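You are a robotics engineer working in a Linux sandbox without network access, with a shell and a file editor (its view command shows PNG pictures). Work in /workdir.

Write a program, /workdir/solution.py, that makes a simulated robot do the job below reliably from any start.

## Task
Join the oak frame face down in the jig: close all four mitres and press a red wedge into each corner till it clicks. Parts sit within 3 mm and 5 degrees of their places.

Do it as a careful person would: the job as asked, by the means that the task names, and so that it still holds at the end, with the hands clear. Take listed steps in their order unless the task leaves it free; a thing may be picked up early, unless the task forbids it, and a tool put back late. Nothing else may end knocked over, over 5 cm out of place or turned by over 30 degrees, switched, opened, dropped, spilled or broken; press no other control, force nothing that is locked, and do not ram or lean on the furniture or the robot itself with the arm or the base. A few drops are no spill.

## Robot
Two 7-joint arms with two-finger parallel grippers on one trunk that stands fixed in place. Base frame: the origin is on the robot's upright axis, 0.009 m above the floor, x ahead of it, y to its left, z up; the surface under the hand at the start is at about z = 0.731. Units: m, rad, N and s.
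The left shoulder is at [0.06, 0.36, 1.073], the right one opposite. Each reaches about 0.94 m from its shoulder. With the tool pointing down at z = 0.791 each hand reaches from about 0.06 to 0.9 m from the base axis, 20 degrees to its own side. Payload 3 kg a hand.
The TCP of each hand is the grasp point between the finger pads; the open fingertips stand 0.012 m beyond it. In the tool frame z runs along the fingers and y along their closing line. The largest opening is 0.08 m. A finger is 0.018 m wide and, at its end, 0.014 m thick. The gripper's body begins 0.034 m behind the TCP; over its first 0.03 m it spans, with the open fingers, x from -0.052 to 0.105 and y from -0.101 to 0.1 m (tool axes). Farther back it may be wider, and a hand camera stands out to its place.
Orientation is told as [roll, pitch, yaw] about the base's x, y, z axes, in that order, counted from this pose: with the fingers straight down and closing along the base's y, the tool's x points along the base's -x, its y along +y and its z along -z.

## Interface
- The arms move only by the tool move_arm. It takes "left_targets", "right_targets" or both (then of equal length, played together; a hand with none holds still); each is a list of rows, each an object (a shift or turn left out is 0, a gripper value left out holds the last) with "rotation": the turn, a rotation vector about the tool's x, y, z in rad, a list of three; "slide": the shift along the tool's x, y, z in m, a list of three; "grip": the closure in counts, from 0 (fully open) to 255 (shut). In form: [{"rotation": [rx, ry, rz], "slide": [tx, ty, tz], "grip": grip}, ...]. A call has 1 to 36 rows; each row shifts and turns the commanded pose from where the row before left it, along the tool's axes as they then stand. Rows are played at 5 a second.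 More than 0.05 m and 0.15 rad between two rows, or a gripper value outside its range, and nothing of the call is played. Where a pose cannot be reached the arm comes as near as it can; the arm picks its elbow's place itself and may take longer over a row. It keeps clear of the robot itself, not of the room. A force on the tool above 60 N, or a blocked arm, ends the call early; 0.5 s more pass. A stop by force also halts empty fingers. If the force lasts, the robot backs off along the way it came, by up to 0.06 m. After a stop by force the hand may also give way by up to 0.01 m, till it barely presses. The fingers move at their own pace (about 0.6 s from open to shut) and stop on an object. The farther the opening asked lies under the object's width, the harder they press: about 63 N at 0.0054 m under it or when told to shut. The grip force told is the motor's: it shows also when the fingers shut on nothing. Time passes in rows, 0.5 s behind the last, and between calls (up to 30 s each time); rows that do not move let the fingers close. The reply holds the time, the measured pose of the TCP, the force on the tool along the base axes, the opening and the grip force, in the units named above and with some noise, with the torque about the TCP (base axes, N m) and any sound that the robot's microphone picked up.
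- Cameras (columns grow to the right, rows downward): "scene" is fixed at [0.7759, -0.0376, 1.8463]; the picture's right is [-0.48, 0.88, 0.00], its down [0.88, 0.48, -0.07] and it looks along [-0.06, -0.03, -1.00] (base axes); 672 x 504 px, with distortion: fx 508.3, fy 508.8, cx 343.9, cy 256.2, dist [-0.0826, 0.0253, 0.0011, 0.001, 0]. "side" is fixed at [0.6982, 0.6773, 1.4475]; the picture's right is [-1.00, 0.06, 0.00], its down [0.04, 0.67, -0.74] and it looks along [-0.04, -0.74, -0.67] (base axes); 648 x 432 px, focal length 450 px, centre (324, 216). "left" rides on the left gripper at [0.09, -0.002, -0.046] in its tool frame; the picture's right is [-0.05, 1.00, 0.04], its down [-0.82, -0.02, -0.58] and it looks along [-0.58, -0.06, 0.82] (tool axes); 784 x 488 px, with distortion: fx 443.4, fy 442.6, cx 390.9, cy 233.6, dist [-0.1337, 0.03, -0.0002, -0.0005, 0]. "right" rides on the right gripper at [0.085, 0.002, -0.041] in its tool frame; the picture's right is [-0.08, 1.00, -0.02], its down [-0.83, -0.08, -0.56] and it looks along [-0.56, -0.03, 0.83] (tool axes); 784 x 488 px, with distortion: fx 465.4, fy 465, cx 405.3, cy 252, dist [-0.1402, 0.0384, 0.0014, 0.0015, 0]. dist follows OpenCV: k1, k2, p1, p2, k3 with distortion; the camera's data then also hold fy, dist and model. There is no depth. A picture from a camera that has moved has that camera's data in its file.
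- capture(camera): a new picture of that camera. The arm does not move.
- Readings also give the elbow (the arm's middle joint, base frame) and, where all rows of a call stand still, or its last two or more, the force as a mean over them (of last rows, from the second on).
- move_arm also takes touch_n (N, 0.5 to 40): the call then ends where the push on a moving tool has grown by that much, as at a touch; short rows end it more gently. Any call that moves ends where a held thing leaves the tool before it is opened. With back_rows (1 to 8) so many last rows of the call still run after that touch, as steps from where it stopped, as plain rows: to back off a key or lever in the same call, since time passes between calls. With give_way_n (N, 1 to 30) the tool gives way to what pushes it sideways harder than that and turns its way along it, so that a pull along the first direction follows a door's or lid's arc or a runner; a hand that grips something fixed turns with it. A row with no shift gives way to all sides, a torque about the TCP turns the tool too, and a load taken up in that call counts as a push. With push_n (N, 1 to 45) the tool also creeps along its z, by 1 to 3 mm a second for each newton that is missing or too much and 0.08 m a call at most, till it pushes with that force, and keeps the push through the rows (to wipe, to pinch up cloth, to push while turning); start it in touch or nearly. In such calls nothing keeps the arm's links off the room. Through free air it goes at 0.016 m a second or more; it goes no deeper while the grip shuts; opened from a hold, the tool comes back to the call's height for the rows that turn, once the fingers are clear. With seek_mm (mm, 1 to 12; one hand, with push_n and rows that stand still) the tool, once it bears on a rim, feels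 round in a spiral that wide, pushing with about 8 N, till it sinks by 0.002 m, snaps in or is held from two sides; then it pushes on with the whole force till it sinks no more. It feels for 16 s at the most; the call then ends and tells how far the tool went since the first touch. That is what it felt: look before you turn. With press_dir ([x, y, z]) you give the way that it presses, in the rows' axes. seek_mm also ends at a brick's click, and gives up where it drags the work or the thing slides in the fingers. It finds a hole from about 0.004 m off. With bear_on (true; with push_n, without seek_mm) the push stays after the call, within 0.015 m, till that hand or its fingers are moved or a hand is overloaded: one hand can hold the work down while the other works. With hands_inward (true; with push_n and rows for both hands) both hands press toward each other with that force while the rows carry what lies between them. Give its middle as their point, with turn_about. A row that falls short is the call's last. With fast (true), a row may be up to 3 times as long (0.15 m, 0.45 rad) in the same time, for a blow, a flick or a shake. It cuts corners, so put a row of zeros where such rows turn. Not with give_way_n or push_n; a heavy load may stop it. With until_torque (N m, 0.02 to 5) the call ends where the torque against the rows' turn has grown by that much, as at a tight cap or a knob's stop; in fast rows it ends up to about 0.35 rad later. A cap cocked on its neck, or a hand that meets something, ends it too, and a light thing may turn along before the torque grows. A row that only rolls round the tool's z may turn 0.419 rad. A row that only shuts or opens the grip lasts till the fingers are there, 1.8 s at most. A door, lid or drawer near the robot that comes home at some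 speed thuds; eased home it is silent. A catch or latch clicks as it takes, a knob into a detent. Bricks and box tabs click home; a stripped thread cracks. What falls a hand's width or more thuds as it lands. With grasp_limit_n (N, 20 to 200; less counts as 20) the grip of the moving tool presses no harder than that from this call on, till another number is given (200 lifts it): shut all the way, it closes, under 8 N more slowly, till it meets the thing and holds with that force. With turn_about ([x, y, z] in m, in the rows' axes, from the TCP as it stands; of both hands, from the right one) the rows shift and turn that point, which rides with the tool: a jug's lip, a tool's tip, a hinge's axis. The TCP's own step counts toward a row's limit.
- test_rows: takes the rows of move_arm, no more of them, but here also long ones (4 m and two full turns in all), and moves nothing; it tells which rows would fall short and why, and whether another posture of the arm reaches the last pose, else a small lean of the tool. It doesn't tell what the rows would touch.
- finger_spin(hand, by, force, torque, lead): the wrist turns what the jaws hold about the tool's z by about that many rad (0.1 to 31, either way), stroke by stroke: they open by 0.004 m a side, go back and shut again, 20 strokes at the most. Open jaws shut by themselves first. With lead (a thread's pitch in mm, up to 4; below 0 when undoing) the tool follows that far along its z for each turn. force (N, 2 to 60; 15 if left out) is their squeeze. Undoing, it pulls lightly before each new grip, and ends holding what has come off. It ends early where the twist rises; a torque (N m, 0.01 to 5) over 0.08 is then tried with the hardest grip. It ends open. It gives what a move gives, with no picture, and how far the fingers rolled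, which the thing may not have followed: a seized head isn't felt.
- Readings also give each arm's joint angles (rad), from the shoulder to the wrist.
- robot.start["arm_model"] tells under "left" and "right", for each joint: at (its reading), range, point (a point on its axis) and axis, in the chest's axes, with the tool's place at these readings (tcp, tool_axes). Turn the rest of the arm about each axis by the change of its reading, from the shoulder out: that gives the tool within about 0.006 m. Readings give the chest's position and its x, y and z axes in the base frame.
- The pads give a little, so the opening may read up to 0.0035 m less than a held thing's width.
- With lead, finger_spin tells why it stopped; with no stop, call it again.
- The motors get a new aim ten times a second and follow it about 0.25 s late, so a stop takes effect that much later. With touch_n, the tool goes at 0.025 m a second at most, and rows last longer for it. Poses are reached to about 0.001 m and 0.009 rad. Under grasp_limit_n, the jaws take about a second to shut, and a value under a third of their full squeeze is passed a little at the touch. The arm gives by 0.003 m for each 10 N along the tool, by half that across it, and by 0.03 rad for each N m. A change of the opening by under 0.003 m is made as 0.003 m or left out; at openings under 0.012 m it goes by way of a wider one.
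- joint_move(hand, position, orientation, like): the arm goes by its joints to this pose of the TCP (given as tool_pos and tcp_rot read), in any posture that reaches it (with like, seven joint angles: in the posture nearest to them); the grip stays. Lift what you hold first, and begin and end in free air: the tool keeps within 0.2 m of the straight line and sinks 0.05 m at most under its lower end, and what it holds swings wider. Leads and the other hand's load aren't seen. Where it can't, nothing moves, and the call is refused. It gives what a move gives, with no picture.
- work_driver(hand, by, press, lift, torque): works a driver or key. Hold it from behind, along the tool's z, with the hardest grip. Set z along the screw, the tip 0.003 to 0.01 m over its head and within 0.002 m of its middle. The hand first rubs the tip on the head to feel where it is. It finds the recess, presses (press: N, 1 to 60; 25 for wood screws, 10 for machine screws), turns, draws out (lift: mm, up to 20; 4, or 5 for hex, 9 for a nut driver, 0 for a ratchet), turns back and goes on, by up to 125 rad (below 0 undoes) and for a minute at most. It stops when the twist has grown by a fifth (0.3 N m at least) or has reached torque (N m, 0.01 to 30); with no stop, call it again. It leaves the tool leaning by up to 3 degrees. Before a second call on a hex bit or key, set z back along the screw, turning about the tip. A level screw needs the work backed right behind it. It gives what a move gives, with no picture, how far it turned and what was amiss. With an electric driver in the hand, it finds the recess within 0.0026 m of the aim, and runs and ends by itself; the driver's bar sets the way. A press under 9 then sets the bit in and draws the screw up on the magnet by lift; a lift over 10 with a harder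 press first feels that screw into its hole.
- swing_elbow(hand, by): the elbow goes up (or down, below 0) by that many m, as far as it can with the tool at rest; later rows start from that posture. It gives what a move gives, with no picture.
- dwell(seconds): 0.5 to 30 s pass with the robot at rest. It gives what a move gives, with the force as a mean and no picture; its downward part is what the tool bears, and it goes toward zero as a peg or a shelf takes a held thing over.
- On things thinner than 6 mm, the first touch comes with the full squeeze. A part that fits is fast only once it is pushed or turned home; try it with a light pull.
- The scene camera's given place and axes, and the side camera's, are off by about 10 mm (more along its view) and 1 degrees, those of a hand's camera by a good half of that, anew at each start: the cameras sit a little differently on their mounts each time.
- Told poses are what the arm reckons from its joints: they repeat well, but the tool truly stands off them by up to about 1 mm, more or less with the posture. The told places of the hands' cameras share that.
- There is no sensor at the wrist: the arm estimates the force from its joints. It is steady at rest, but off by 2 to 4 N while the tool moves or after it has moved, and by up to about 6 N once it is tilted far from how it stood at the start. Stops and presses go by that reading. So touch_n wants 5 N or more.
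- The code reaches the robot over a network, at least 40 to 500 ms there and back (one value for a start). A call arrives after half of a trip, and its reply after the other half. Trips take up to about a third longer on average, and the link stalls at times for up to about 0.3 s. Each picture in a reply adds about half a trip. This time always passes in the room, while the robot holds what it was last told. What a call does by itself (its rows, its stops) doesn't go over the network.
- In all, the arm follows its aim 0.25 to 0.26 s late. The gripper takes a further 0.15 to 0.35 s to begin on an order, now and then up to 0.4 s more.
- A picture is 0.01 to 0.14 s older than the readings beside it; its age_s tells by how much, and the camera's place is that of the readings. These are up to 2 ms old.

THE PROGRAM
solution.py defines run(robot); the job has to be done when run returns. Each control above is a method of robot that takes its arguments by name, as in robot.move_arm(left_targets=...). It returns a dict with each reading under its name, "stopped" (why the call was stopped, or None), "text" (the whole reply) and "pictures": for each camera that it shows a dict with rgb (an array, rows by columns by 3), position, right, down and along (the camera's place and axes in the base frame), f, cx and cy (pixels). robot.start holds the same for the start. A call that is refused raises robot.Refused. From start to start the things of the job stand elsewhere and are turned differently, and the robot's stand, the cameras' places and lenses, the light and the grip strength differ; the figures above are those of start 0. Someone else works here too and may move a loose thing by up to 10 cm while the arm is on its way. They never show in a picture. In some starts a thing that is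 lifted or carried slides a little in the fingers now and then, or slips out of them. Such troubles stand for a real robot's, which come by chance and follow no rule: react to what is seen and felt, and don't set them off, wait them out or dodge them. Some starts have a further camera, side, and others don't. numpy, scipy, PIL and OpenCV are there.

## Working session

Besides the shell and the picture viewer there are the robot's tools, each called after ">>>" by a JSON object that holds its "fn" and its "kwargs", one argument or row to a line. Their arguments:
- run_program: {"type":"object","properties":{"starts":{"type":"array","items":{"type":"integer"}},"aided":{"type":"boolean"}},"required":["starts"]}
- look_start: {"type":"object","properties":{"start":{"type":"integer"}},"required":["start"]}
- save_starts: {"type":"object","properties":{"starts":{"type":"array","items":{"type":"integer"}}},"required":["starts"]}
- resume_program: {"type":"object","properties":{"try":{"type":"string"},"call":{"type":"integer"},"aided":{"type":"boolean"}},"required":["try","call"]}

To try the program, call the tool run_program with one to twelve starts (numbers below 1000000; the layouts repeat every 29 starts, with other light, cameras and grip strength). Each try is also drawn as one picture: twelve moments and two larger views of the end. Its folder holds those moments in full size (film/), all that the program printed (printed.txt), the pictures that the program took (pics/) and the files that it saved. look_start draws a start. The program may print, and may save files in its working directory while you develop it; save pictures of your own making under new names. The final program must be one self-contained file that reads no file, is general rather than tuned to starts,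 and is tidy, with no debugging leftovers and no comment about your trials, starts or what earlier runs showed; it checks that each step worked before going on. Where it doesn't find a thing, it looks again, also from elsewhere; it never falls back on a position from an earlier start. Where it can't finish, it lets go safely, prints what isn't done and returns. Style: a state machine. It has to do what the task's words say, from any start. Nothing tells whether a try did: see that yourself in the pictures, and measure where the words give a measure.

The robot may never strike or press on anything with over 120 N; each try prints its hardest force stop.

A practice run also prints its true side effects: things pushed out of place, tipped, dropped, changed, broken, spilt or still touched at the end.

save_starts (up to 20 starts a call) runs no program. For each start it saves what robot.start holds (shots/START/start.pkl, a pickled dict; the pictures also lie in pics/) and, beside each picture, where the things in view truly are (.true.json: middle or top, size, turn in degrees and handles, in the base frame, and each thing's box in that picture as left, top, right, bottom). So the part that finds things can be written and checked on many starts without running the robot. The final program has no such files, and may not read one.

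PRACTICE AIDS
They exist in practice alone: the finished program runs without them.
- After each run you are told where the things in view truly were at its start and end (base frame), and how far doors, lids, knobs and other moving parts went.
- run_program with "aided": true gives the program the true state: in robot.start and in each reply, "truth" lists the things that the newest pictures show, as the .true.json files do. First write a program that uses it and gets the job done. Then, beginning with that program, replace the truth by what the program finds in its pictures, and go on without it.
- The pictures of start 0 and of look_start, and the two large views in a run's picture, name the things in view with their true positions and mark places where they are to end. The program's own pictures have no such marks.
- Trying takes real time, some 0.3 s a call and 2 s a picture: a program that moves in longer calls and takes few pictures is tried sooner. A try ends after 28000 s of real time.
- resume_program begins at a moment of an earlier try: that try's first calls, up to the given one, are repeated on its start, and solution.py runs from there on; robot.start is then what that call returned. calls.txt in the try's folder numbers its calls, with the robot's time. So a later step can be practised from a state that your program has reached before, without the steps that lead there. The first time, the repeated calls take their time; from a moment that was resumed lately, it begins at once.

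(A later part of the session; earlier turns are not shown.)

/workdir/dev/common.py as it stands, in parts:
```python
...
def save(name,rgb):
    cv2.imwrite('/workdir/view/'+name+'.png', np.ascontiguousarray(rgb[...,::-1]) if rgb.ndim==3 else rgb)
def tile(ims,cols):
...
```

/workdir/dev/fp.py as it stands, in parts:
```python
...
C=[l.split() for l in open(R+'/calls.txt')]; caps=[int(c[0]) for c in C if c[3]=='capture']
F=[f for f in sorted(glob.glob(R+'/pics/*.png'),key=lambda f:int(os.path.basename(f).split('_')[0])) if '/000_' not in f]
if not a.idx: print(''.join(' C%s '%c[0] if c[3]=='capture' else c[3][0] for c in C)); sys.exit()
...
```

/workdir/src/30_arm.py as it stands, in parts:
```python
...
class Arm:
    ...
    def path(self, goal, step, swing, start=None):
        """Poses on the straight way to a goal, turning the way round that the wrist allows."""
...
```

View /workdir/view/p.png

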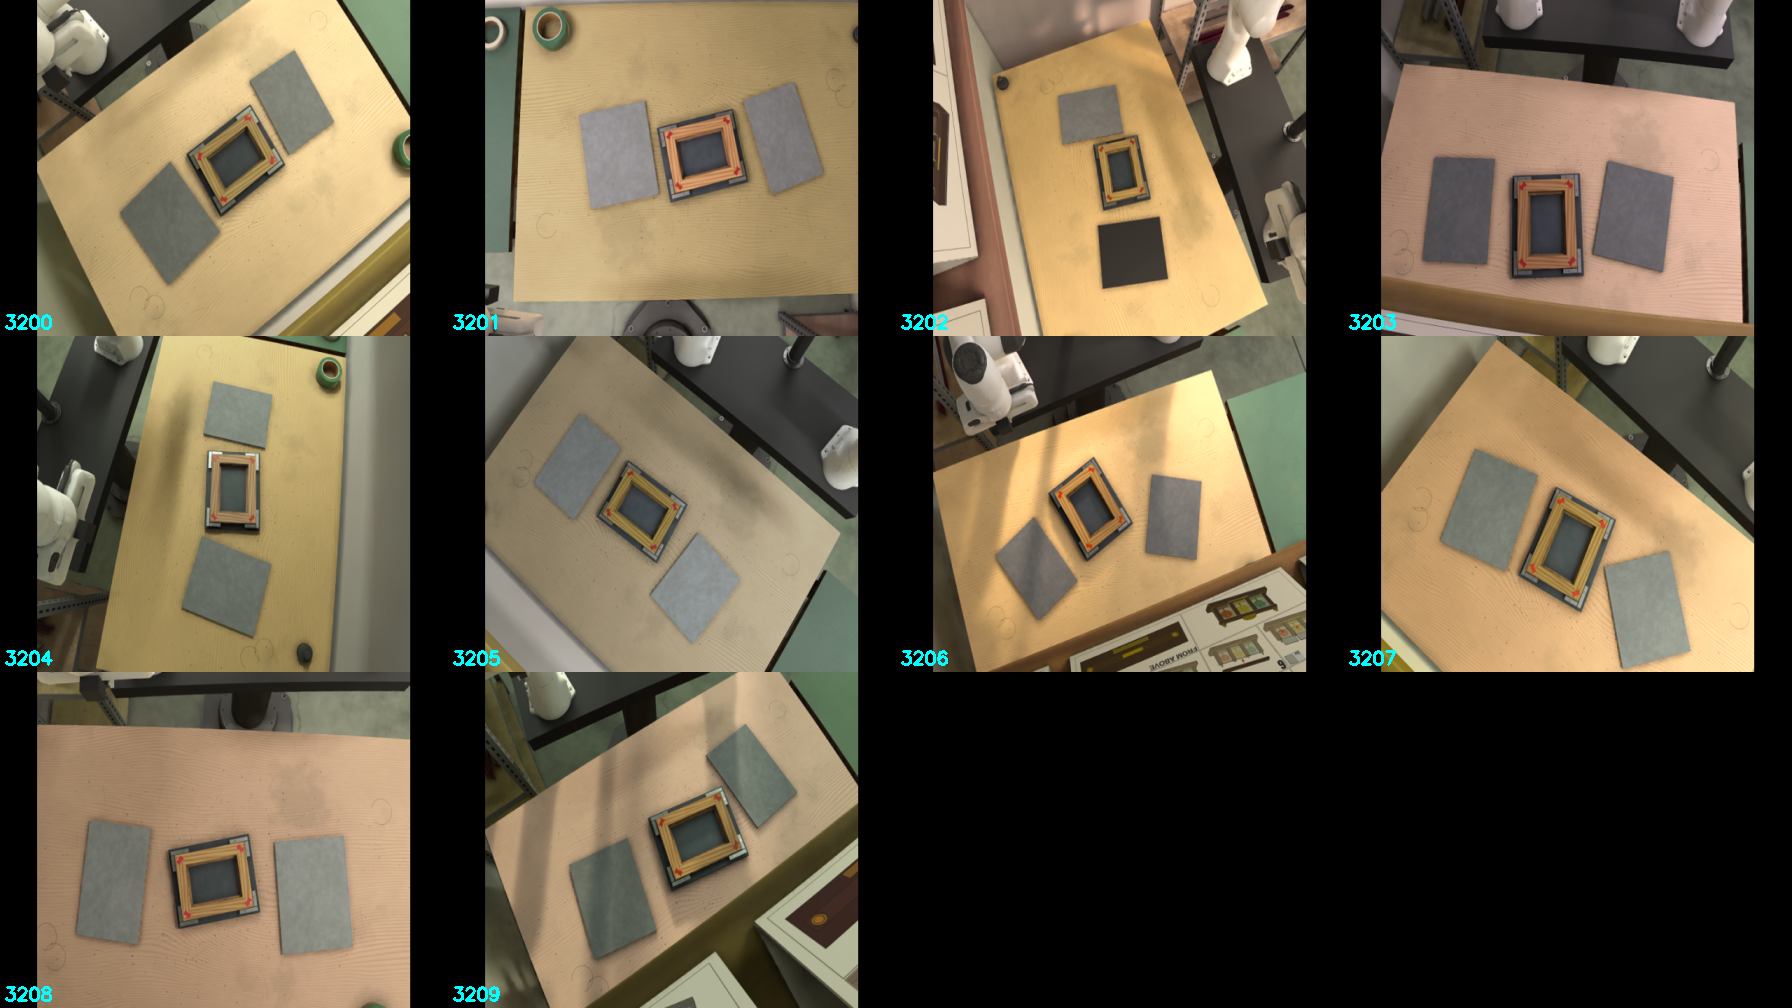

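>>> {"fn": "run_program", "kwargs": {
  "starts": [3210,3211,3212,3213,3214,3215,3216,3217,3218,3219]
}}

```text
start 3210: the program ran to its end; ended at 816 s after 469 calls; force stops 1, the hardest at 60 N; side effects: none; picture: runs/053_start3210/film.png
truly, at the start (base frame, m): frame jig middle [0.711, -0.118, 0.757], turned -16.0 degrees; long oak side middle [0.781, 0.258, 0.764], turned 1.0 degrees; short oak side middle [0.738, -0.366, 0.764], turned -169.0 degrees; long oak side middle [0.748, 0.193, 0.764], turned -176.0 degrees; short oak side middle [0.686, -0.5, 0.764], turned -76.0 degrees; red corner wedge middle [0.702, -0.307, 0.759], turned -98.0 degrees; red corner wedge middle [0.639, -0.313, 0.759], turned -161.0 degrees; red corner wedge middle [0.76, -0.427, 0.759], turned -66.0 degrees; red corner wedge middle [0.569, -0.458, 0.759], turned -17.0 degrees
truly, at the end (base frame, m): frame jig middle [0.712, -0.117, 0.757], turned -16.0 degrees; long oak side middle [0.694, -0.18, 0.768], turned -16.0 degrees; short oak side middle [0.626, -0.093, 0.768], turned -106.0 degrees; long oak side middle [0.73, -0.055, 0.768], turned 164.0 degrees; short oak side middle [0.797, -0.142, 0.768], turned 74.0 degrees; red corner wedge middle [0.781, -0.208, 0.773], turned 164.0 degrees; red corner wedge middle [0.818, -0.078, 0.773], turned 74.0 degrees; red corner wedge middle [0.642, -0.027, 0.773], turned -16.0 degrees; red corner wedge middle [0.605, -0.157, 0.773], turned 74.0 degrees
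pick: the short side is not where it was
The frame is joined and all four wedges are home.

start 3211: the program ran to its end; ended at 683 s after 473 calls; force stops 0; side effects: none; picture: runs/053_start3211/film.png
truly, at the start (base frame, m): frame jig middle [0.672, -0.06, 0.747], turned 12.0 degrees; long oak side middle [0.569, 0.238, 0.754], turned -5.0 degrees; short oak side middle [0.766, -0.388, 0.754], turned 18.0 degrees; long oak side middle [0.667, 0.161, 0.754], turned -8.0 degrees; short oak side middle [0.719, -0.278, 0.754], turned 1.0 degrees; red corner wedge middle [0.645, -0.352, 0.75], turned -73.0 degrees; red corner wedge middle [0.715, -0.446, 0.75], turned -54.0 degrees; red corner wedge middle [0.648, -0.457, 0.75], turned 7.0 degrees; red corner wedge middle [0.609, -0.39, 0.75], turned -106.0 degrees; short side board middle [0.683, -0.377, 0.739], turned -101.0 degrees
truly, at the end (base frame, m): frame jig middle [0.672, -0.059, 0.747], turned 12.0 degrees; long oak side middle [0.659, 0.004, 0.759], turned -168.0 degrees; short oak side middle [0.586, -0.078, 0.759], turned -78.0 degrees; long oak side middle [0.686, -0.122, 0.759], turned 12.0 degrees; short oak side middle [0.759, -0.04, 0.759], turned 102.0 degrees; red corner wedge middle [0.569, -0.013, 0.763], turned 12.0 degrees; red corner wedge middle [0.597, -0.144, 0.763], turned -78.0 degrees; red corner wedge middle [0.776, -0.106, 0.763], turned 12.0 degrees; red corner wedge middle [0.747, 0.026, 0.763], turned -78.0 degrees
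start_wedge: stopped (right hand): the held thing left the tool; the commanded pose is now the measured one
The frame is joined and all four wedges are home.

start 3212: the program ran to its end; ended at 666 s after 460 calls; force stops 0; side effects: none; picture: runs/053_start3212/film.png
truly, at the start (base frame, m): frame jig middle [0.626, -0.211, 0.744], turned -104.0 degrees; long oak side middle [0.597, -0.583, 0.751], turned -178.0 degrees; short oak side middle [0.617, 0.021, 0.751], turned -46.0 degrees; long oak side middle [0.552, -0.482, 0.751], turned -180.0 degrees; short oak side middle [0.628, 0.099, 0.751], turned 174.0 degrees; red corner wedge middle [0.636, 0.168, 0.746], turned 150.0 degrees; red corner wedge middle [0.75, -0.007, 0.746], turned 133.0 degrees; red corner wedge middle [0.695, -0.027, 0.746], turned -123.0 degrees; red corner wedge middle [0.577, 0.167, 0.746], turned 177.0 degrees; short side board middle [0.65, 0.061, 0.735], turned 80.0 degrees; long side board middle [0.582, -0.516, 0.736], turned 94.0 degrees
truly, at the end (base frame, m): frame jig middle [0.626, -0.211, 0.744], turned -104.0 degrees; long oak side middle [0.559, -0.194, 0.757], turned -104.0 degrees; short oak side middle [0.649, -0.119, 0.757], turned 166.0 degrees; long oak side middle [0.693, -0.227, 0.757], turned 76.0 degrees; short oak side middle [0.604, -0.303, 0.757], turned -14.0 degrees; red corner wedge middle [0.58, -0.099, 0.761], turned 166.0 degrees; red corner wedge middle [0.673, -0.323, 0.761], turned -13.0 degrees; red corner wedge middle [0.72, -0.133, 0.761], turned -104.0 degrees; red corner wedge middle [0.533, -0.289, 0.761], turned -103.0 degrees
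pick: the long side is not where it was
The frame is joined and all four wedges are home.

start 3213: the program ran to its end; ended at 771 s after 506 calls; force stops 0; side effects: none; picture: runs/053_start3213/film.png
truly, at the start (base frame, m): frame jig middle [0.644, -0.173, 0.744], turned -24.0 degrees; long oak side middle [0.783, 0.209, 0.75], turned -17.0 degrees; short oak side middle [0.715, 0.17, 0.75], turned 19.0 degrees; long oak side middle [0.699, -0.515, 0.75], turned -143.0 degrees; short oak side middle [0.741, 0.069, 0.75], turned -179.0 degrees; red corner wedge middle [0.616, 0.116, 0.746], turned -65.0 degrees; red corner wedge middle [0.555, 0.213, 0.746], turned -115.0 degrees; red corner wedge middle [0.544, 0.167, 0.746], turned -89.0 degrees; red corner wedge middle [0.636, 0.068, 0.746], turned 121.0 degrees; short side board middle [0.666, 0.153, 0.736], turned -111.0 degrees; long side board middle [0.665, -0.464, 0.736], turned -69.0 degrees
truly, at the end (base frame, m): frame jig middle [0.644, -0.173, 0.744], turned -24.0 degrees; long oak side middle [0.619, -0.231, 0.755], turned -24.0 degrees; short oak side middle [0.566, -0.139, 0.755], turned -114.0 degrees; long oak side middle [0.67, -0.116, 0.755], turned 156.0 degrees; short oak side middle [0.723, -0.208, 0.755], turned 66.0 degrees; red corner wedge middle [0.699, -0.269, 0.759], turned 156.0 degrees; red corner wedge middle [0.537, -0.197, 0.759], turned -115.0 degrees; red corner wedge middle [0.59, -0.078, 0.759], turned -25.0 degrees; red corner wedge middle [0.752, -0.149, 0.759], turned -113.0 degrees
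The frame is joined and all four wedges are home.

start 3214: the program ran to its end; ended at 1399 s after 877 calls; force stops 0; side effects: none; picture: runs/053_start3214/film.png
truly, at the start (base frame, m): frame jig middle [0.622, -0.203, 0.752], turned -167.0 degrees; long oak side middle [0.858, 0.166, 0.757], turned -171.0 degrees; short oak side middle [0.599, 0.077, 0.76], turned 178.0 degrees; long oak side middle [0.691, -0.448, 0.759], turned -11.0 degrees; short oak side middle [0.632, 0.165, 0.76], turned 176.0 degrees; red corner wedge middle [0.654, -0.598, 0.746], turned 26.0 degrees; red corner wedge middle [0.672, 0.205, 0.755], turned -78.0 degrees; red corner wedge middle [0.737, 0.084, 0.755], turned 27.0 degrees; red corner wedge middle [0.628, 0.223, 0.755], turned -77.0 degrees; short side board middle [0.664, 0.107, 0.744], turned 67.0 degrees; long side board middle [0.674, -0.481, 0.744], turned 75.0 degrees
truly, at the end (base frame, m): frame jig middle [0.623, -0.205, 0.752], turned -168.0 degrees; long oak side middle [0.637, -0.269, 0.764], turned 12.0 degrees; short oak side middle [0.71, -0.186, 0.764], turned 102.0 degrees; long oak side middle [0.609, -0.141, 0.764], turned -168.0 degrees; short oak side middle [0.536, -0.224, 0.764], turned -78.0 degrees; red corner wedge middle [0.728, -0.252, 0.768], turned -168.0 degrees; red corner wedge middle [0.547, -0.291, 0.768], turned -78.0 degrees; red corner wedge middle [0.699, -0.119, 0.768], turned 102.0 degrees; red corner wedge middle [0.518, -0.158, 0.768], turned 12.0 degrees
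start_wedge: stopped (right hand): the held thing left the tool; the commanded pose is now the measured one
feel_wedge: a wedge does not click and seems to be upside down
The frame is joined and all four wedges are home.

start 3215: the program ran to its end; ended at 784 s after 461 calls; force stops 0; side effects: none; picture: runs/053_start3215/film.png
truly, at the start (base frame, m): frame jig middle [0.69, -0.064, 0.755], turned -180.0 degrees; long oak side middle [0.703, 0.299, 0.762], turned 170.0 degrees; short oak side middle [0.729, -0.278, 0.762], turned 25.0 degrees; long oak side middle [0.732, 0.208, 0.762], turned -159.0 degrees; short oak side middle [0.758, -0.398, 0.762], turned 179.0 degrees; red corner wedge middle [0.568, -0.295, 0.757], turned 109.0 degrees; red corner wedge middle [0.633, -0.437, 0.757], turned -113.0 degrees; red corner wedge middle [0.666, -0.247, 0.757], turned 10.0 degrees; red corner wedge middle [0.789, -0.444, 0.757], turned 105.0 degrees; long side board middle [0.706, 0.232, 0.745], turned -75.0 degrees; short side board middle [0.699, -0.354, 0.745], turned -73.0 degrees
truly, at the end (base frame, m): frame jig middle [0.69, -0.064, 0.755], turned -180.0 degrees; long oak side middle [0.69, 0.008, 0.768], turned -180.0 degrees; short oak side middle [0.788, -0.063, 0.768], turned 90.0 degrees; long oak side middle [0.69, -0.135, 0.768], turned 0.0 degrees; short oak side middle [0.592, -0.064, 0.768], turned -90.0 degrees; red corner wedge middle [0.589, -0.139, 0.772], turned 90.0 degrees; red corner wedge middle [0.791, -0.138, 0.772], turned -180.0 degrees; red corner wedge middle [0.791, 0.011, 0.772], turned -90.0 degrees; red corner wedge middle [0.588, 0.011, 0.772], turned 0.0 degrees
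The frame is joined and all four wedges are home.

start 3216: the program ran to its end; ended at 812 s after 557 calls; force stops 0; side effects: none; picture: runs/053_start3216/film.png
truly, at the start (base frame, m): frame jig middle [0.707, -0.135, 0.76], turned -173.0 degrees; long oak side middle [0.711, -0.502, 0.768], turned 11.0 degrees; short oak side middle [0.8, -0.313, 0.758], turned 5.0 degrees; long oak side middle [0.697, -0.408, 0.768], turned 8.0 degrees; short oak side middle [0.688, 0.234, 0.768], turned 171.0 degrees; red corner wedge middle [0.658, 0.284, 0.763], turned 40.0 degrees; red corner wedge middle [0.827, 0.17, 0.763], turned 176.0 degrees; red corner wedge middle [0.59, 0.186, 0.763], turned 177.0 degrees; red corner wedge middle [0.68, 0.102, 0.763], turned 80.0 degrees; short side board middle [0.691, 0.168, 0.752], turned 51.0 degrees; long side board middle [0.708, -0.437, 0.752], turned 96.0 degrees
truly, at the end (base frame, m): frame jig middle [0.708, -0.135, 0.76], turned -173.0 degrees; long oak side middle [0.716, -0.201, 0.772], turned 8.0 degrees; short oak side middle [0.799, -0.123, 0.772], turned 97.0 degrees; long oak side middle [0.699, -0.069, 0.772], turned -173.0 degrees; short oak side middle [0.617, -0.147, 0.772], turned -83.0 degrees; red corner wedge middle [0.606, -0.079, 0.777], turned -173.0 degrees; red corner wedge middle [0.623, -0.216, 0.777], turned -82.0 degrees; red corner wedge middle [0.81, -0.192, 0.777], turned -173.0 degrees; red corner wedge middle [0.793, -0.054, 0.777], turned -83.0 degrees
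pick: the long side is not where it was
The frame is joined and all four wedges are home.

start 3217: the program ran to its end; ended at 772 s after 521 calls; force stops 0; side effects: none; picture: runs/053_start3217/film.png
truly, at the start (base frame, m): frame jig middle [0.68, -0.041, 0.742], turned -167.0 degrees; long oak side middle [0.629, 0.39, 0.75], turned -34.0 degrees; short oak side middle [0.759, -0.266, 0.75], turned 172.0 degrees; long oak side middle [0.617, 0.23, 0.75], turned -165.0 degrees; short oak side middle [0.865, -0.365, 0.75], turned -56.0 degrees; red corner wedge middle [0.6, -0.229, 0.746], turned 145.0 degrees; red corner wedge middle [0.675, -0.347, 0.746], turned 102.0 degrees; red corner wedge middle [0.703, -0.397, 0.746], turned 141.0 degrees; red corner wedge middle [0.641, -0.412, 0.746], turned 53.0 degrees; short side board middle [0.741, -0.3, 0.735], turned -83.0 degrees
truly, at the end (base frame, m): frame jig middle [0.68, -0.041, 0.742], turned -167.0 degrees; long oak side middle [0.666, 0.021, 0.754], turned -167.0 degrees; short oak side middle [0.765, -0.022, 0.754], turned 103.0 degrees; long oak side middle [0.695, -0.103, 0.754], turned 13.0 degrees; short oak side middle [0.596, -0.061, 0.754], turned -77.0 degrees; red corner wedge middle [0.783, -0.086, 0.758], turned -167.0 degrees; red corner wedge middle [0.753, 0.043, 0.758], turned 104.0 degrees; red corner wedge middle [0.578, 0.003, 0.758], turned 12.0 degrees; red corner wedge middle [0.608, -0.126, 0.758], turned 103.0 degrees
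lay_side: stopped in row 3 (left hand): the held thing left the tool; the commanded pose is now the measured one
The frame is joined and all four wedges are home.

start 3218: the program ran to its end; ended at 2146 s after 1449 calls; force stops 0; side effects: none; picture: runs/053_start3218/film.png
truly, at the start (base frame, m): frame jig middle [0.774, -0.084, 0.757], turned -85.0 degrees; long oak side middle [0.877, -0.399, 0.764], turned -36.0 degrees; short oak side middle [0.807, -0.312, 0.764], turned -171.0 degrees; long oak side middle [0.814, 0.106, 0.763], turned -2.0 degrees; short oak side middle [0.842, 0.251, 0.764], turned -7.0 degrees; red corner wedge middle [0.697, -0.42, 0.76], turned -134.0 degrees; red corner wedge middle [0.748, -0.361, 0.76], turned 166.0 degrees; red corner wedge middle [0.759, -0.454, 0.76], turned -41.0 degrees; red corner wedge middle [0.677, -0.289, 0.76], turned 51.0 degrees; long side board middle [0.825, 0.214, 0.748], turned -106.0 degrees; short side board middle [0.786, -0.382, 0.749], turned -97.0 degrees
truly, at the end (base frame, m): frame jig middle [0.774, -0.084, 0.757], turned -85.0 degrees; long oak side middle [0.843, -0.078, 0.77], turned 95.0 degrees; short oak side middle [0.765, 0.01, 0.77], turned -175.0 degrees; long oak side middle [0.705, -0.09, 0.77], turned -85.0 degrees; short oak side middle [0.789, -0.181, 0.776], turned 1.0 degrees; red corner wedge middle [0.837, 0.02, 0.776], turned 95.0 degrees; red corner wedge middle [0.535, -0.181, 0.751], turned -133.0 degrees; red corner wedge middle [0.759, -0.454, 0.76], turned -41.0 degrees; red corner wedge middle [0.693, 0.007, 0.776], turned -176.0 degrees
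sight_place: the pocket is covered or not where it should be
sight_place: the pocket is covered or not where it should be
sight_place: the pocket is covered or not where it should be
press_wedge: a wedge did not click and is not seen in its pocket
feel_wedge: a wedge does not click and seems to be upside down
sight_place: the pocket is covered or not where it should be
sight_place: the pocket is covered or not where it should be
sight_place: the pocket is covered or not where it should be
lay_side: stopped in row 4 (right hand): the held thing left the tool; the commanded pose is now the measured one
sight_place: the pocket is covered or not where it should be
lay_aside: stopped (right hand): the held thing left the tool; the commanded pose is now the measured one
sight_place: the pocket is covered or not where it should be
sight_place: the pocket is covered or not where it should be
sight_place: the pocket is covered or not where it should be
sight_place: the pocket is covered or not where it should be
sight_place: the pocket is covered or not where it should be
sight_place: the pocket is covered or not where it should be
lay_side: stopped in row 4 (right hand): the held thing left the tool; the commanded pose is now the measured one
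sight_place: the pocket is covered or not where it should be
lay_aside: stopped in row 2 (right hand): the held thing left the tool; the commanded pose is now the measured one
Not done: the short side at (-92, 0) mm in the jig; the wedge at (95, 70) mm in the jig; the wedge at (95, -70) mm in the jig; the wedge at (-95, 70) mm in the jig; the wedge at (-95, -70) mm in the jig

start 3219: the program ran to its end; ended at 954 s after 551 calls; force stops 0; side effects: none; picture: runs/053_start3219/film.png
truly, at the start (base frame, m): frame jig middle [0.735, -0.061, 0.744], turned 152.0 degrees; long oak side middle [0.793, -0.421, 0.751], turned -169.0 degrees; short oak side middle [0.705, 0.183, 0.751], turned 0.0 degrees; long oak side middle [0.845, -0.284, 0.751], turned -21.0 degrees; short oak side middle [0.923, -0.418, 0.751], turned -89.0 degrees; red corner wedge middle [0.794, 0.203, 0.746], turned 85.0 degrees; red corner wedge middle [0.77, 0.314, 0.746], turned 126.0 degrees; red corner wedge middle [0.743, 0.107, 0.746], turned 45.0 degrees; red corner wedge middle [0.795, 0.29, 0.746], turned 104.0 degrees; short side board middle [0.747, 0.21, 0.736], turned 81.0 degrees; long side board middle [0.824, -0.349, 0.736], turned 81.0 degrees
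truly, at the end (base frame, m): frame jig middle [0.735, -0.061, 0.744], turned 152.0 degrees; long oak side middle [0.764, -0.005, 0.755], turned 152.0 degrees; short oak side middle [0.812, -0.102, 0.755], turned 62.0 degrees; long oak side middle [0.706, -0.117, 0.755], turned -28.0 degrees; short oak side middle [0.658, -0.021, 0.755], turned -118.0 degrees; red corner wedge middle [0.686, 0.039, 0.759], turned -28.0 degrees; red corner wedge middle [0.625, -0.078, 0.759], turned 63.0 degrees; red corner wedge middle [0.845, -0.045, 0.759], turned 62.0 degrees; red corner wedge middle [0.784, -0.162, 0.759], turned 152.0 degrees
lay_side: stopped in row 3 (right hand): the held thing left the tool; the commanded pose is now the measured one
The frame is joined and all four wedges are home.
```

View /workdir/runs/053_start3218/film.png

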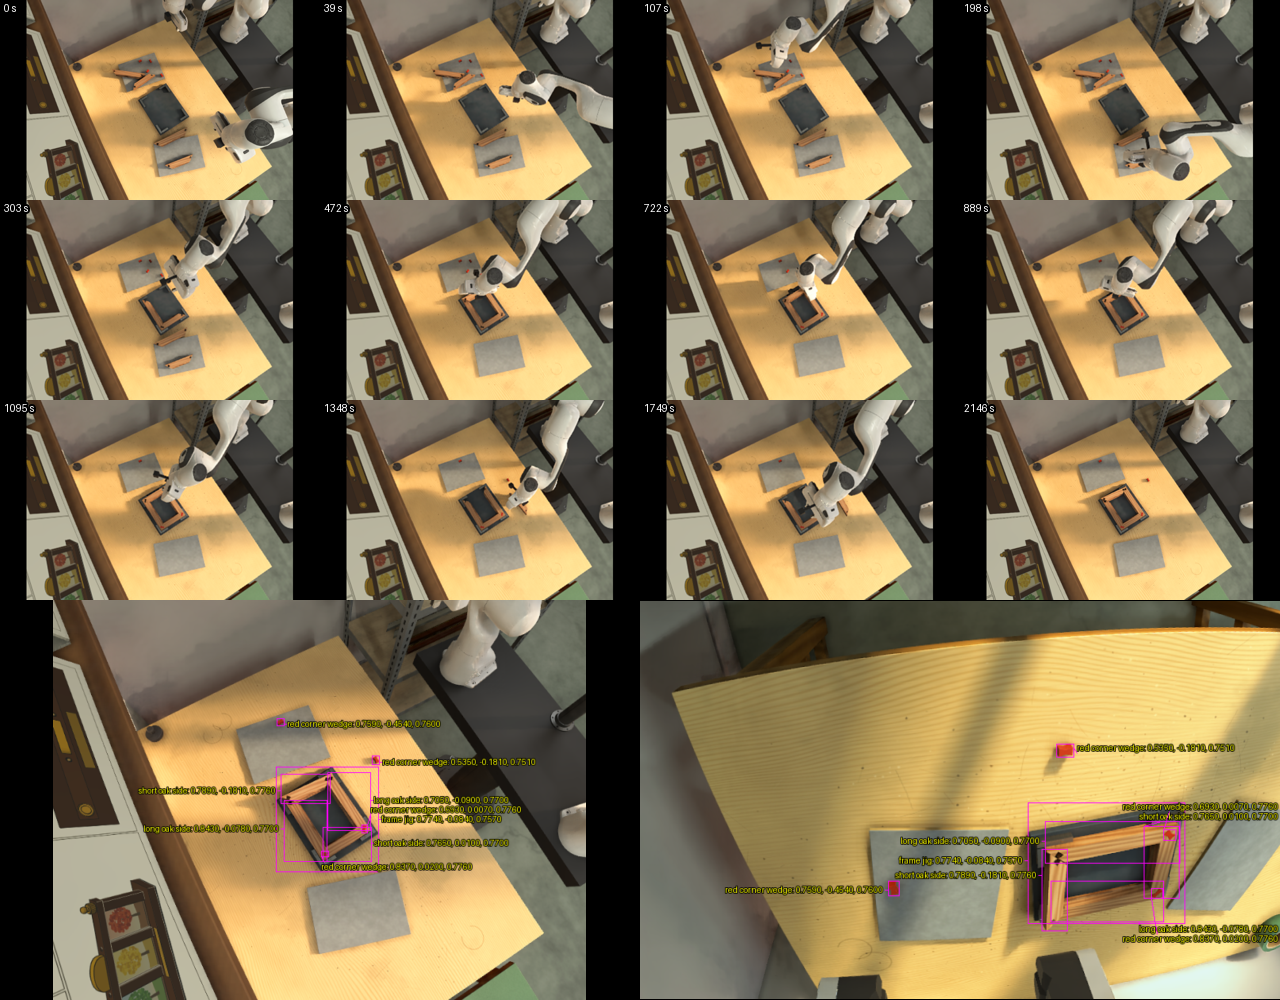

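```bash
cd /workdir/runs/053_start3218 && ls; ls pics | wc -l; sed -n 1,12p calls.txt | cut -c1-200; grep -n -i "stop" ../053_start3210/calls.txt | cut -c1-220 | head -40; cat /workdir/dev/common.py; cat /workdir/dev/data.py; cat /workdir/dev/pics.py
```

```text
calls.txt
film
film.png
pics
printed.txt
solution.py
588
1 1.9 s joint_move
2 3.6 s joint_move
3 5.1 s joint_move
4 6.4 s joint_move
5 6.6 s capture
6 10.2 s joint_move
7 12.3 s joint_move
8 14.5 s joint_move
9 15.4 s move_arm
10 15.7 s capture
11 17.7 s joint_move
12 18.7 s move_arm
import pickle, json, glob, os, numpy as np, cv2
def load(s):
    d=pickle.load(open(f'/workdir/shots/{s}/start.pkl','rb'))
    return d
def truth(s,cam='scene'):
    return json.load(open(f'/workdir/shots/{s}/pics/000_{cam}.true.json'))['things']
def save(name,rgb):
    cv2.imwrite('/workdir/view/'+name+'.png', np.ascontiguousarray(rgb[...,::-1]) if rgb.ndim==3 else rgb)
def tile(ims,cols):
    h=max(i.shape[0] for i in ims); w=max(i.shape[1] for i in ims)
    rows=(len(ims)+cols-1)//cols
    out=np.zeros((rows*h,cols*w,3),np.uint8)
    for k,i in enumerate(ims):
        if i.ndim==2: i=np.dstack([i]*3)
        out[k//cols*h:k//cols*h+i.shape[0],k%cols*w:k%cols*w+i.shape[1]]=i
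    return out
from lib import *
import time
STARTS=[0,3,6,8,12,19,24,26,28,45,49,52]
class Fake:
    def __init__(s,st): s.start=st
def dataset(s):
    d=pickle.load(open(f'/workdir/runs/011_start{s}/log.pkl','rb')); G={}
    r=Fake(load(0))
    for i,p in enumerate(d['pics']):
        h=p['cam']
        if h=='scene': G['scene']=[View(p['pic'])]; continue
        a=Arm(r,h); a.reply=p['read']; a.correction=Pose(*d[h][:2]); a.move=lambda **k:0; r.capture=lambda camera:{'pictures':{h:p['pic']}}
        v=a.look(); v.cam=h
        G.setdefault(d['tags'][i],[]).append(v)
    tr=d['pics'][0]['truth']; sc=tr[0]['size'][0]/.26
    T=[from_truth(t,sc) for t in tr if 'board' not in t['name']]
    for t,u in zip(T,tr): t.tilt=u['tilt']
    return G,T,(d['left'][2]+d['right'][2])/2,sc
def err(f,t,sym=2*np.pi):
    return np.r_[(f.pose.p-t.pose.p)*1000,np.degrees((heading(f.pose.R[:,0])-heading(t.pose.R[:,0])+sym/2)%sym-sym/2)]
import lib
lib.log=lambda *a:None
def runviews(run):
    d=pickle.load(open(glob.glob(f'/workdir/runs/{run}*/log.pkl')[0],'rb')); r=Fake(load(0)); V=[]; A={h:Arm(r,h) for h in('left','right')}
    for p in d['pics']:
        h=p['cam']
        if h not in A: V.append(View(p['pic'])); continue
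        a=A[h]; a.reply=p['read']; a.correction=Pose(*d[h][:2]); a.wood=d[h][3]; a.table=d[h][2]; len(d[h])>4 and _BR.update({round(float(a.wood),7):d[h][4]}); a.move=lambda **k:0; r.capture=lambda camera:{'pictures':{h:p['pic']}}
        v=a.look(); v.tool=a.tool; v.truth=p['truth']; v.n=p['n']; V.append(v)
    return V
def drops(name='drops'):
    r=Fake(load(0)); out=[]
    for x in pickle.load(open(f'/workdir/dev/{name}.pkl','rb')):
        V=[]
        for p in x['pics']:
            h=p['cam']; a=Arm(r,h); a.reply=p['read']; a.correction=Pose(*x[h][:2]); a.wood=x[h][3]; a.table=x[h][2]; a.move=lambda **k:0; r.capture=lambda camera:{'pictures':{h:p['pic']}}
            v=a.look(); v.truth=p['truth']; V.append(v)
        out.append((x['t'],x['sc'],V))
    return out
def extra():
    A=runviews('x_a'); B=runviews('x_b'); t=[u for u in A[0].truth if u['tilt']==180][0]
    u=dict(name='short oak side',centre=[.753,.043,.753],yaw=166.5,tilt=180)
    for v in B: v.truth=[u,dict(name='long oak side',centre=[.733,.162,.763],yaw=163,tilt=0),dict(name='long oak side',centre=[.773,-.121,.767],yaw=89,tilt=0)]
    return [(t,1.03,[A[i] for i in p]) for p in((0,2,3),(1,6,7),(10,12,13))]+[(u,.985,[B[i] for i in p]) for p in((0,2,3),(4,7,8))]
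def samples(name): return extra() if name=='extra' else drops(name)
_BR=pickle.load(open('/workdir/dev/browns.pkl','rb')) if os.path.exists('/workdir/dev/browns.pkl') else {}
Arm.brown=property(lambda a:_BR[round(float(a.wood),7)],lambda a,v:None)
# python pics.py RUN idx... [-c cols] [-s scale] -> view/p.png
import sys,argparse
from common import *
ap=argparse.ArgumentParser(); ap.add_argument('run'); ap.add_argument('idx',nargs='+',type=int); ap.add_argument('-c',type=int,default=2); ap.add_argument('-s',type=float,default=1); ap.add_argument('-b',nargs=4,type=int); ap.add_argument('-o',default='p')
a=ap.parse_args()
d=pickle.load(open(glob.glob('/workdir/runs/%s*/log.pkl'%a.run)[0],'rb'))['pics']
ims=[]
for i in a.idx:
    im=np.array(d[i]['pic']['rgb'])
    if a.b: im=im[a.b[1]:a.b[3],a.b[0]:a.b[2]]
    im=cv2.resize(im,None,fx=a.s,fy=a.s,interpolation=cv2.INTER_CUBIC if a.s>1 else cv2.INTER_AREA)
    cv2.putText(im,str(i),(4,18),0,.6,(0,255,255),2); ims.append(im)
save(a.o,tile(ims,a.c)); print(len(d))
```

```bash
cd /workdir && sed -n 40,190p src/20_view.py; cat src/40_calibrate.py; cat dev/head.py dev/tail.py
```

```text
    def within(self, frame):
        """The same view, told in the axes of a frame."""
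        view = copy.copy(self)
        view.pose = frame.inverse() @ self.pose
        return view

    def distort(self, xy):
        k1, k2, p1, p2, k3 = self.dist
        x, y = xy[..., 0], xy[..., 1]
        r = np.minimum(x * x + y * y, 2.0)
        gain = 1 + r * (k1 + r * (k2 + r * k3))
        return np.stack([x * gain + 2 * p1 * x * y + p2 * (r + 2 * x * x),
                         y * gain + 2 * p2 * x * y + p1 * (r + 2 * y * y)], -1)

    def project(self, points):
        q = self.pose.local(points)
        xy = np.clip(q[..., :2] / np.maximum(q[..., 2:], 1e-6), -4, 4)
        return self.distort(xy) * self.focal + self.centre

    def rays(self, pixels):
        """Directions in the camera's own axes."""
        target = (np.asarray(pixels, float) - self.centre) / self.focal
        xy = target.copy()
        for _ in range(15):
            xy += target - self.distort(xy)
        return np.concatenate([xy, np.ones_like(xy[..., :1])], -1)

    def hit(self, pixels, height):
        ray = self.rays(pixels) @ self.pose.R.T
        return self.pose.p + ray * (height - self.pose.p[2]) / np.minimum(ray[..., 2:], -1e-3)

    def shows(self, pixels, margin=3):
        cells = np.clip(np.round(pixels), 0, self.size - 1).astype(int)
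        framed = ((pixels >= margin) & (pixels < self.size - 1 - margin)).all(-1)
        return framed & (self.open[cells[..., 1], cells[..., 0]] > 0)

    def cover(self, points):
        """Rule out the part of the picture that a convex body hides."""
        cv2.fillConvexPoly(self.open, cv2.convexHull(self.project(points).astype(np.int32)), 0)

    def distance_from(self, points):
        """For each pixel, how many pixels it lies outside of a convex body."""
        outside = cv2.fillConvexPoly(np.ones_like(self.open), cv2.convexHull(self.project(points).astype(np.int32)), 0)
        return cv2.distanceTransform(outside, cv2.DIST_L2, 3)

    def sample(self, pixels, image=None):
        return cv2.remap(self.rgb if image is None else image, pixels.astype(np.float32), None,
                         cv2.INTER_CUBIC, borderMode=cv2.BORDER_REPLICATE)

    def from_above(self, points):
        """The colours at a lattice of points, and which of them are in the picture."""
        strips = map(self.project, np.array_split(points, 1 + len(points) // 50))
        colour, seen = zip(*((self.sample(pixels), self.shows(pixels)) for pixels in strips))
        return np.maximum(np.concatenate(colour), 0), np.concatenate(seen)


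class Edges:
    """Colour steps in the pictures, searched across those edges of a thing that should be in sight."""

    STEP = 0.5

    def __init__(self, thing, views, reach, others=()):
        self.offsets = np.arange(-reach, reach + 0.1, self.STEP)
        scans = [self.scan(thing, view, others) for view in views]
        self.index, self.slopes, contrast = (np.concatenate(part) for part in zip(*scans))
        before, here, after = contrast[:, :-2], contrast[:, 1:-1], contrast[:, 2:]
        peak = (here > before) & (here >= after)
        shift = (after - before) / np.maximum(2 * (2 * here - before - after), 1e-9)
        peaks_first = np.argsort(~peak, kind="stable")[:, :peak.sum(1).max(initial=1)]
        self.places = np.take_along_axis(self.offsets[1:-1] + self.STEP * shift * peak, peaks_first, 1)
        self.weights = np.take_along_axis(peak * here ** 2 / (here ** 2 + 0.06 ** 2), peaks_first, 1)

    def scan(self, thing, view, others):
        points = thing.edges
        pixels = view.project(points)
        sight = points + thing.shape.outward @ thing.pose.R.T * 0.3 * MM
        sight = sight + np.geomspace(0.7 * MM, 0.06, 20)[:, None, None] * unit(view.pose.p - points)
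        seen = view.shows(pixels)
        for body in (thing, *others):
            seen &= ~body.holds(sight).any(0)
        if not seen.any():
            return np.zeros(0, int), np.zeros((0, 7)), np.zeros((0, len(self.offsets)))
        points, pixels = points[seen], pixels[seen]
        motion = np.stack([view.project(points + 1e-4 * axis) - pixels for axis in (X, Y, Z)], -1) / 1e-4
        along = unit(np.einsum("nij,nj->ni", motion, thing.shape.tangents[seen] @ thing.pose.R.T))
        across = along[:, ::-1] * [1, -1]
        slope, lever = np.einsum("nij,ni->nj", motion, across), points - thing.pose.p
        line = pixels[:, None] + self.offsets[:, None] * across[:, None]
        colour = np.mean([view.sample(line + k * along[:, None]) for k in (-1.2, 0, 1.2)], 0)
        step = ndimage.gaussian_filter1d(colour, 1.2, 1, order=1, mode="nearest") / self.STEP
        step /= ndimage.gaussian_filter1d(colour, 12, 1, mode="nearest") + 25
        light = step.mean(-1)
        contrast = np.sqrt(light ** 2 + 4 * step.var(-1)) * view.shows(line, 0)
        return np.flatnonzero(seen), np.column_stack([slope, np.cross(lever, slope), (slope * lever).sum(1)]), contrast

    def nearness(self, shifts, blur):
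        return self.weights * np.exp(-0.5 * ((self.places - shifts[:, None]) / blur) ** 2)

    def support(self, change=np.zeros(7), blur=0.9):
        return self.nearness(self.slopes @ change, blur).max(1).sum() / (len(self.slopes) + 8)

    def best_changes(self, spread, count):
        """Of many trial changes of pose, those that lay the most edges on colour steps."""
        table = np.stack([self.nearness(np.full(len(self.slopes), at), 1.8).max(1) for at in self.offsets], 1)
        trials = np.random.default_rng(0).normal(size=(1500, 7)) * spread
        cells = np.round((trials @ self.slopes.T - self.offsets[0]) / self.STEP).astype(int)
        scores = table[np.arange(len(table)), np.clip(cells, 0, table.shape[1] - 1)].sum(1)
        return trials[np.argsort(-scores)[:count]]

    def settle(self, change, spread, drift, blurs):
        """Draw the edges onto the steps near them; spread weighs against leaving the first guess."""
        scaled = self.slopes * spread
        for blur in blurs:
            near = self.nearness(self.slopes @ change, blur) ** 2
            total = near.sum(1) + 1e-9
            weight = total / (total + 0.15) / blur ** 2
            target = (near * self.places).sum(1) / total + self.slopes @ drift
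            normal = scaled.T @ (scaled * weight[:, None]) + np.eye(7)
            change = np.linalg.solve(normal, scaled.T @ (weight * target)) * spread - drift
        return change


def spread(level, height, tilt, yaw, scale=0.0):
    """How far a guess may be off: along x, y, z in mm, about them in degrees, and in scale."""
    return np.array([level * MM, level * MM, height * MM, *np.radians([tilt, tilt, yaw]), scale])


def fit(thing, views, doubt, others=(), search=True):
    """The thing moved so that its edges lie on those in the pictures."""
    drift = np.zeros(7)
    zoom = max(view.focal[0] / norm(view.pose.p - thing.pose.p) for view in views)
    wide = int(np.clip(2.5 * zoom * (norm(doubt[:3]) + doubt[5] * thing.half[0]), 6, 50))
    for reach in ((wide, 6, 5, 4) if search else (6, 5, 4)):
        edges = Edges(thing, views, reach, others)
        if len(edges.slopes) < 12:
            return Thing(thing.shape, thing.pose, thing.scale)
        starts = [np.zeros(7), *(edges.best_changes(doubt, 6) if search else ())]
        blurs = np.geomspace(3.5 if search else reach / 2.5, 1.1, 10)
        change = max((edges.settle(start, doubt, drift, blurs) for start in starts), key=edges.support)
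        drift += change
        thing = Thing(thing.shape, thing.pose.moved(change[:3], change[3:6]), thing.scale * (1 + change[6]),
                      edges.support(change), views)
        search = False
    return thing


# ---------------------------------------------------------------- camera mount

def grain(view, points, margin):
    """The table's grain as seen from above, and where a whole patch of it is in the picture."""
    colour, seen = view.from_above(points)
    seen &= cv2.blur(warmth(colour), (5, 5)) > view.arm.wood
    light = np.log(colour.sum(-1) + 24)
    seen = cv2.erode(seen.astype(np.uint8), np.ones((margin, margin), np.uint8), borderValue=0)
    return cv2.GaussianBlur(light, (0, 0), 1.0) - cv2.GaussianBlur(light, (0, 0), 4), seen


def peak_offset(scores):
    """Where a clear, rounded peak lies, counted from the middle of the scores; else None."""
    i, j = np.unravel_index(scores.argmax(), scores.shape)
    if scores[i, j] < 0.7 or min(i, j) < 1 or max(i, j) > len(scores) - 2:
        return None
    q = scores[i - 1:i + 2, j - 1:j + 2].astype(float)
    skew = (q[0, 2] + q[2, 0] - q[0, 0] - q[2, 2]) / 4
    curve = np.array([[2 * q[1, 1] - q[0, 1] - q[2, 1], skew], [skew, 2 * q[1, 1] - q[1, 0] - q[1, 2]]])
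    if np.linalg.eigvalsh(curve)[0] < 0.015:
        return None
    fine = np.linalg.solve(curve, [q[2, 1] - q[0, 1], q[1, 2] - q[1, 0]]) / 2
    return fine + (i, j) - len(scores) // 2 if abs(fine).max() < 1 else None


def shared_spots(views, middle, search, cell=0.7 * MM, half=14):
    """Spots on the table that two views show, as rows of: view, view, pixel, pixel."""
    points = middle + lattice(*[np.arange(-350, 350) * cell] * 2, [0])[:, :, 0]
    grains = [grain(view, points, 2 * half + 9) for view in views]
    wide, rows = half + search, []
    inner = np.pad(np.ones((len(points) - 2 * wide,) * 2, np.uint8), wide)
    for a, b in itertools.combinations(range(len(views)), 2):
        (first, seen), (second, also_seen) = grains[a], grains[b]
        spots = cv2.goodFeaturesToTrack(first, 40, 0.01, half, mask=seen & also_seen & inner, blockSize=5)
        for j, i in () if spots is None else spots[:, 0].astype(int):
            offset = peak_offset(cv2.matchTemplate(second[i - wide:i + wide + 1, j - wide:j + wide + 1],
                                                   first[i - half:i + half + 1, j - half:j + half + 1],
                                                   cv2.TM_CCOEFF_NORMED))
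            if offset is not None:
                twin = points[i, j] + np.append(offset, 0) * cell
                rows.append([a, b, *views[a].project(points[i, j]), *views[b].project(twin)])
    return np.array(rows)


def table_colour(views):
    """From views of the table and the jig: the least warmth of wood, and how brown the table is."""
    colours = np.array([view.rgb[::4, ::4] for view in views])
    steel, table = np.percentile(warmth(colours), (4, 70))
    wood = table - np.clip(0.37 * (table - steel), 0.13, 0.25)
    return wood, np.median(brownness(colours)[warmth(colours) > wood])


def calibrate(views, middle):
    """From views of the table: the correction of the camera's mount, and the table's height.
    The unknowns are the mount's shift and turn, the height, and the error of the arm's told pose in each view."""
    places, axes = np.array([view.told.p for view in views]), np.array([view.told.R for view in views])

    def misfit(x, trust, *pairs):
        errors = x[7:].reshape(-1, 2, 3)
        starts, turns = places + axes @ x[:3] + errors[:, 0] - Z * x[6], turn(errors[:, 1]) @ axes @ turn(x[3:6])
        lines = [(starts[index], np.einsum("nij,nj->ni", turns[index], rays)) for index, rays in pairs]
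        first, second = (start - ray * start[:, 2:] / ray[:, 2:] for start, ray in lines)
        return np.append((first - second)[:, :2] / starts[:, 2].mean(), errors * trust * [[2], [1]])

    x = np.concatenate([np.zeros(6), middle[2:], np.zeros(6 * len(views))])
    for search, tolerance, trust in ((45, 0.01, 20), (5, 0.0015, 0.9)):
        spots = shared_spots(views, np.append(middle[:2], x[6]), search)
        if len(spots) < 40:
            raise Setback("too little of the table's grain is in sight")
        pairs = [(spots[:, k].astype(int), views[0].rays(spots[:, 2 + 2 * k:4 + 2 * k])) for k in (0, 1)]
        x = least_squares(misfit, x, loss="cauchy", f_scale=tolerance, x_scale=0.01, args=(trust, *pairs)).x
        correction = Pose(x[:3], turn(x[3:6]))
        for view in views:
            view.pose = view.told @ correction
    log("calib", len(spots), x[:7] * 1000, np.median(abs(misfit(x, trust, *pairs))) * 1000, np.median(abs(x[7:])) * 1000)  # DEV
    if np.median(abs(misfit(x, trust, *pairs))) > 0.001 or np.median(abs(x[7:])) > 0.001:
        raise Setback("the views of the table do not agree")
    return correction, x[6]


import pickle, time
np.set_printoptions(suppress=True,linewidth=220,precision=2)
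_LOG=open('log.txt','w')
def log(*a): print(*a,file=_LOG,flush=True)
def desc(t): return '%s p=%s rpy=%s s=%.4f sup=%.2f'%(t.shape.name,t.pose.p*1000,Rotation.from_matrix(t.pose.R).as_euler('xyz',degrees=True),t.scale,t.support)
def from_truth(t,scale):
    n=t['name']; yaw=np.radians(t['yaw'])
    if 'jig' in n: return Thing(JIG,Pose(np.array(t['centre'])+[0,0,.001],turn(Z*yaw)),scale)
    if 'wedge' in n: return Thing(WEDGE,Pose(t['centre'],turn(Z*(yaw+np.pi/4))),scale)
    if 'oak' in n: return Thing(LONG if 'long' in n else SHORT,Pose(t['centre'],turn(Z*yaw)),scale)
class Spy:
    def __init__(s,r): s.r=r; s.start=r.start; s.Refused=r.Refused; s.pics=[]; s.n=0; s.last=r.start; s.truth=r.start.get('truth')
    def __getattr__(s,k):
        f=getattr(s.r,k)
        def call(**kw):
            d=f(**kw); s.n+=1
            if 'truth' in d: s.truth=d['truth']
            if k=='capture':
                s.pics.append(dict(n=s.n,cam=kw['camera'],pic=d['pictures'][kw['camera']],truth=d.get('truth'),read={a:b for a,b in s.last.items() if a not in('pictures','truth','arm_model')}))
                log('  #%d capture %s -> pic %d'%(s.n,kw['camera'],len(s.pics)-1))
            elif 't' in d:
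                s.last=d
                h='left' if 'left_targets' in kw or kw.get('hand')=='left' else 'right'
                ex={a:b for a,b in d.items() if (a not in s.r.start or a=='heard') and 'allow' not in a and 'mean' not in a and a!='truth' and 'stopped' not in a}
                log('  #%d t=%.1f %s %s'%(s.n,d['t'],k[:4],h[0]),len(kw.get(h+'_targets',())),{a:b for a,b in kw.items() if 'targets' not in a and k!='joint_move'} or '','p',np.array(d[h+'_tool_pos'])*1000,'r',np.degrees(d[h+'_tcp_rot']),'F',d.get(h+'_mean force',d[h+'_contact_force']),'E',np.round(np.array(d[h+'_elbow'])*1000),'gap %.1f %.0fN'%(d[h+'_finger_gap']*1000,d[h+'_finger_force']),(d['stopped'] or '').replace('the force on the tool changed by as much as was asked; the commanded pose now lies on the row\'s line, as far along as the tool got','TOUCH'),ex or '')
            else: log('  #%d'%s.n,k,d.get('text'))
            return d
        return call
    def dump(s,**extra): pickle.dump(dict(pics=s.pics,**extra),open('log.pkl','wb'))

def terr(f,R=np.eye(3)):
    tr=SPY.truth
    if not tr: return ''
    T=[t for t in (from_truth(u,f.scale) for u in tr) if t and t.shape is f.shape]
    if not T: return ''
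    t=min(T,key=lambda t:norm(t.pose.p-f.pose.p)); sym=2*np.pi if 'side' in f.shape.name else np.pi
    return 'err %s'%np.r_[(f.pose.p-t.pose.p)@R*1000,np.degrees((heading(f.pose.R[:,0])-heading(t.pose.R[:,0])+sym/2)%sym-sym/2)].round(1)
def run(robot):
    global SPY
    SPY=Spy(robot); t0=time.time(); c0=time.process_time()
    try:
        job=Job(SPY); job.run()
    finally:
        print('calls %d pics %d t=%.0f real %.0f cpu %.0f'%(SPY.n,len(SPY.pics),SPY.last['t'],time.time()-t0,time.process_time()-c0))
        SPY.dump(**{a.name:(a.correction.p,a.correction.R,job.table,a.wood,a.brown) for a in job.arms})
```

```bash
cd /workdir/dev && cat fp.py; cat > z2.py <<'E'
# python z2.py RUN first last [cols scale]: the pictures of a final-build run, by call number
import sys
from common import *
R=glob.glob('/workdir/runs/'+sys.argv[1]+'*')[0]
C=[l.split() for l in open(R+'/calls.txt')]; caps=[(int(c[0]),float(c[1])) for c in C if c[3]=='capture']
F=[f for f in sorted(glob.glob(R+'/pics/*.png'),key=lambda f:int(os.path.basename(f).split('_')[0])) if '/000_' not in f]
print(len(caps),len(F))
a,b=int(sys.argv[2]),int(sys.argv[3]); cols=int(sys.argv[4]); s=float(sys.argv[5]); ims=[]
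for (c,t),f in zip(caps,F):
    if a<=c<=b:
        im=cv2.resize(cv2.imread(f)[...,::-1],None,fx=s,fy=s,interpolation=cv2.INTER_AREA); cv2.putText(im,'%d t=%d %s'%(c,t,f.split('_')[-1][0]),(4,16),0,.5,(0,255,255),2); ims.append(im)
save('p',tile(ims,cols))
E
python z2.py 053_start3218 270 520 7 .33
```

```text
# python fp.py RUN call... : pictures of a final-build run by call number
import sys,argparse
from common import *
ap=argparse.ArgumentParser(); ap.add_argument('run'); ap.add_argument('idx',nargs='*',type=int); ap.add_argument('-c',type=int,default=3); ap.add_argument('-s',type=float,default=.6)
a=ap.parse_args(); R='/workdir/runs/'+a.run
C=[l.split() for l in open(R+'/calls.txt')]; caps=[int(c[0]) for c in C if c[3]=='capture']
F=[f for f in sorted(glob.glob(R+'/pics/*.png'),key=lambda f:int(os.path.basename(f).split('_')[0])) if '/000_' not in f]
if not a.idx: print(''.join(' C%s '%c[0] if c[3]=='capture' else c[3][0] for c in C)); sys.exit()
print(len(F),len(caps)); ims=[]
for i in a.idx:
    im=cv2.resize(cv2.imread(F[caps.index(i)])[...,::-1],None,fx=a.s,fy=a.s,interpolation=cv2.INTER_AREA)
    cv2.putText(im,str(i),(4,18),0,.6,(0,255,255),2); ims.append(im)
save('p',tile(ims,a.c))
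290 290
```

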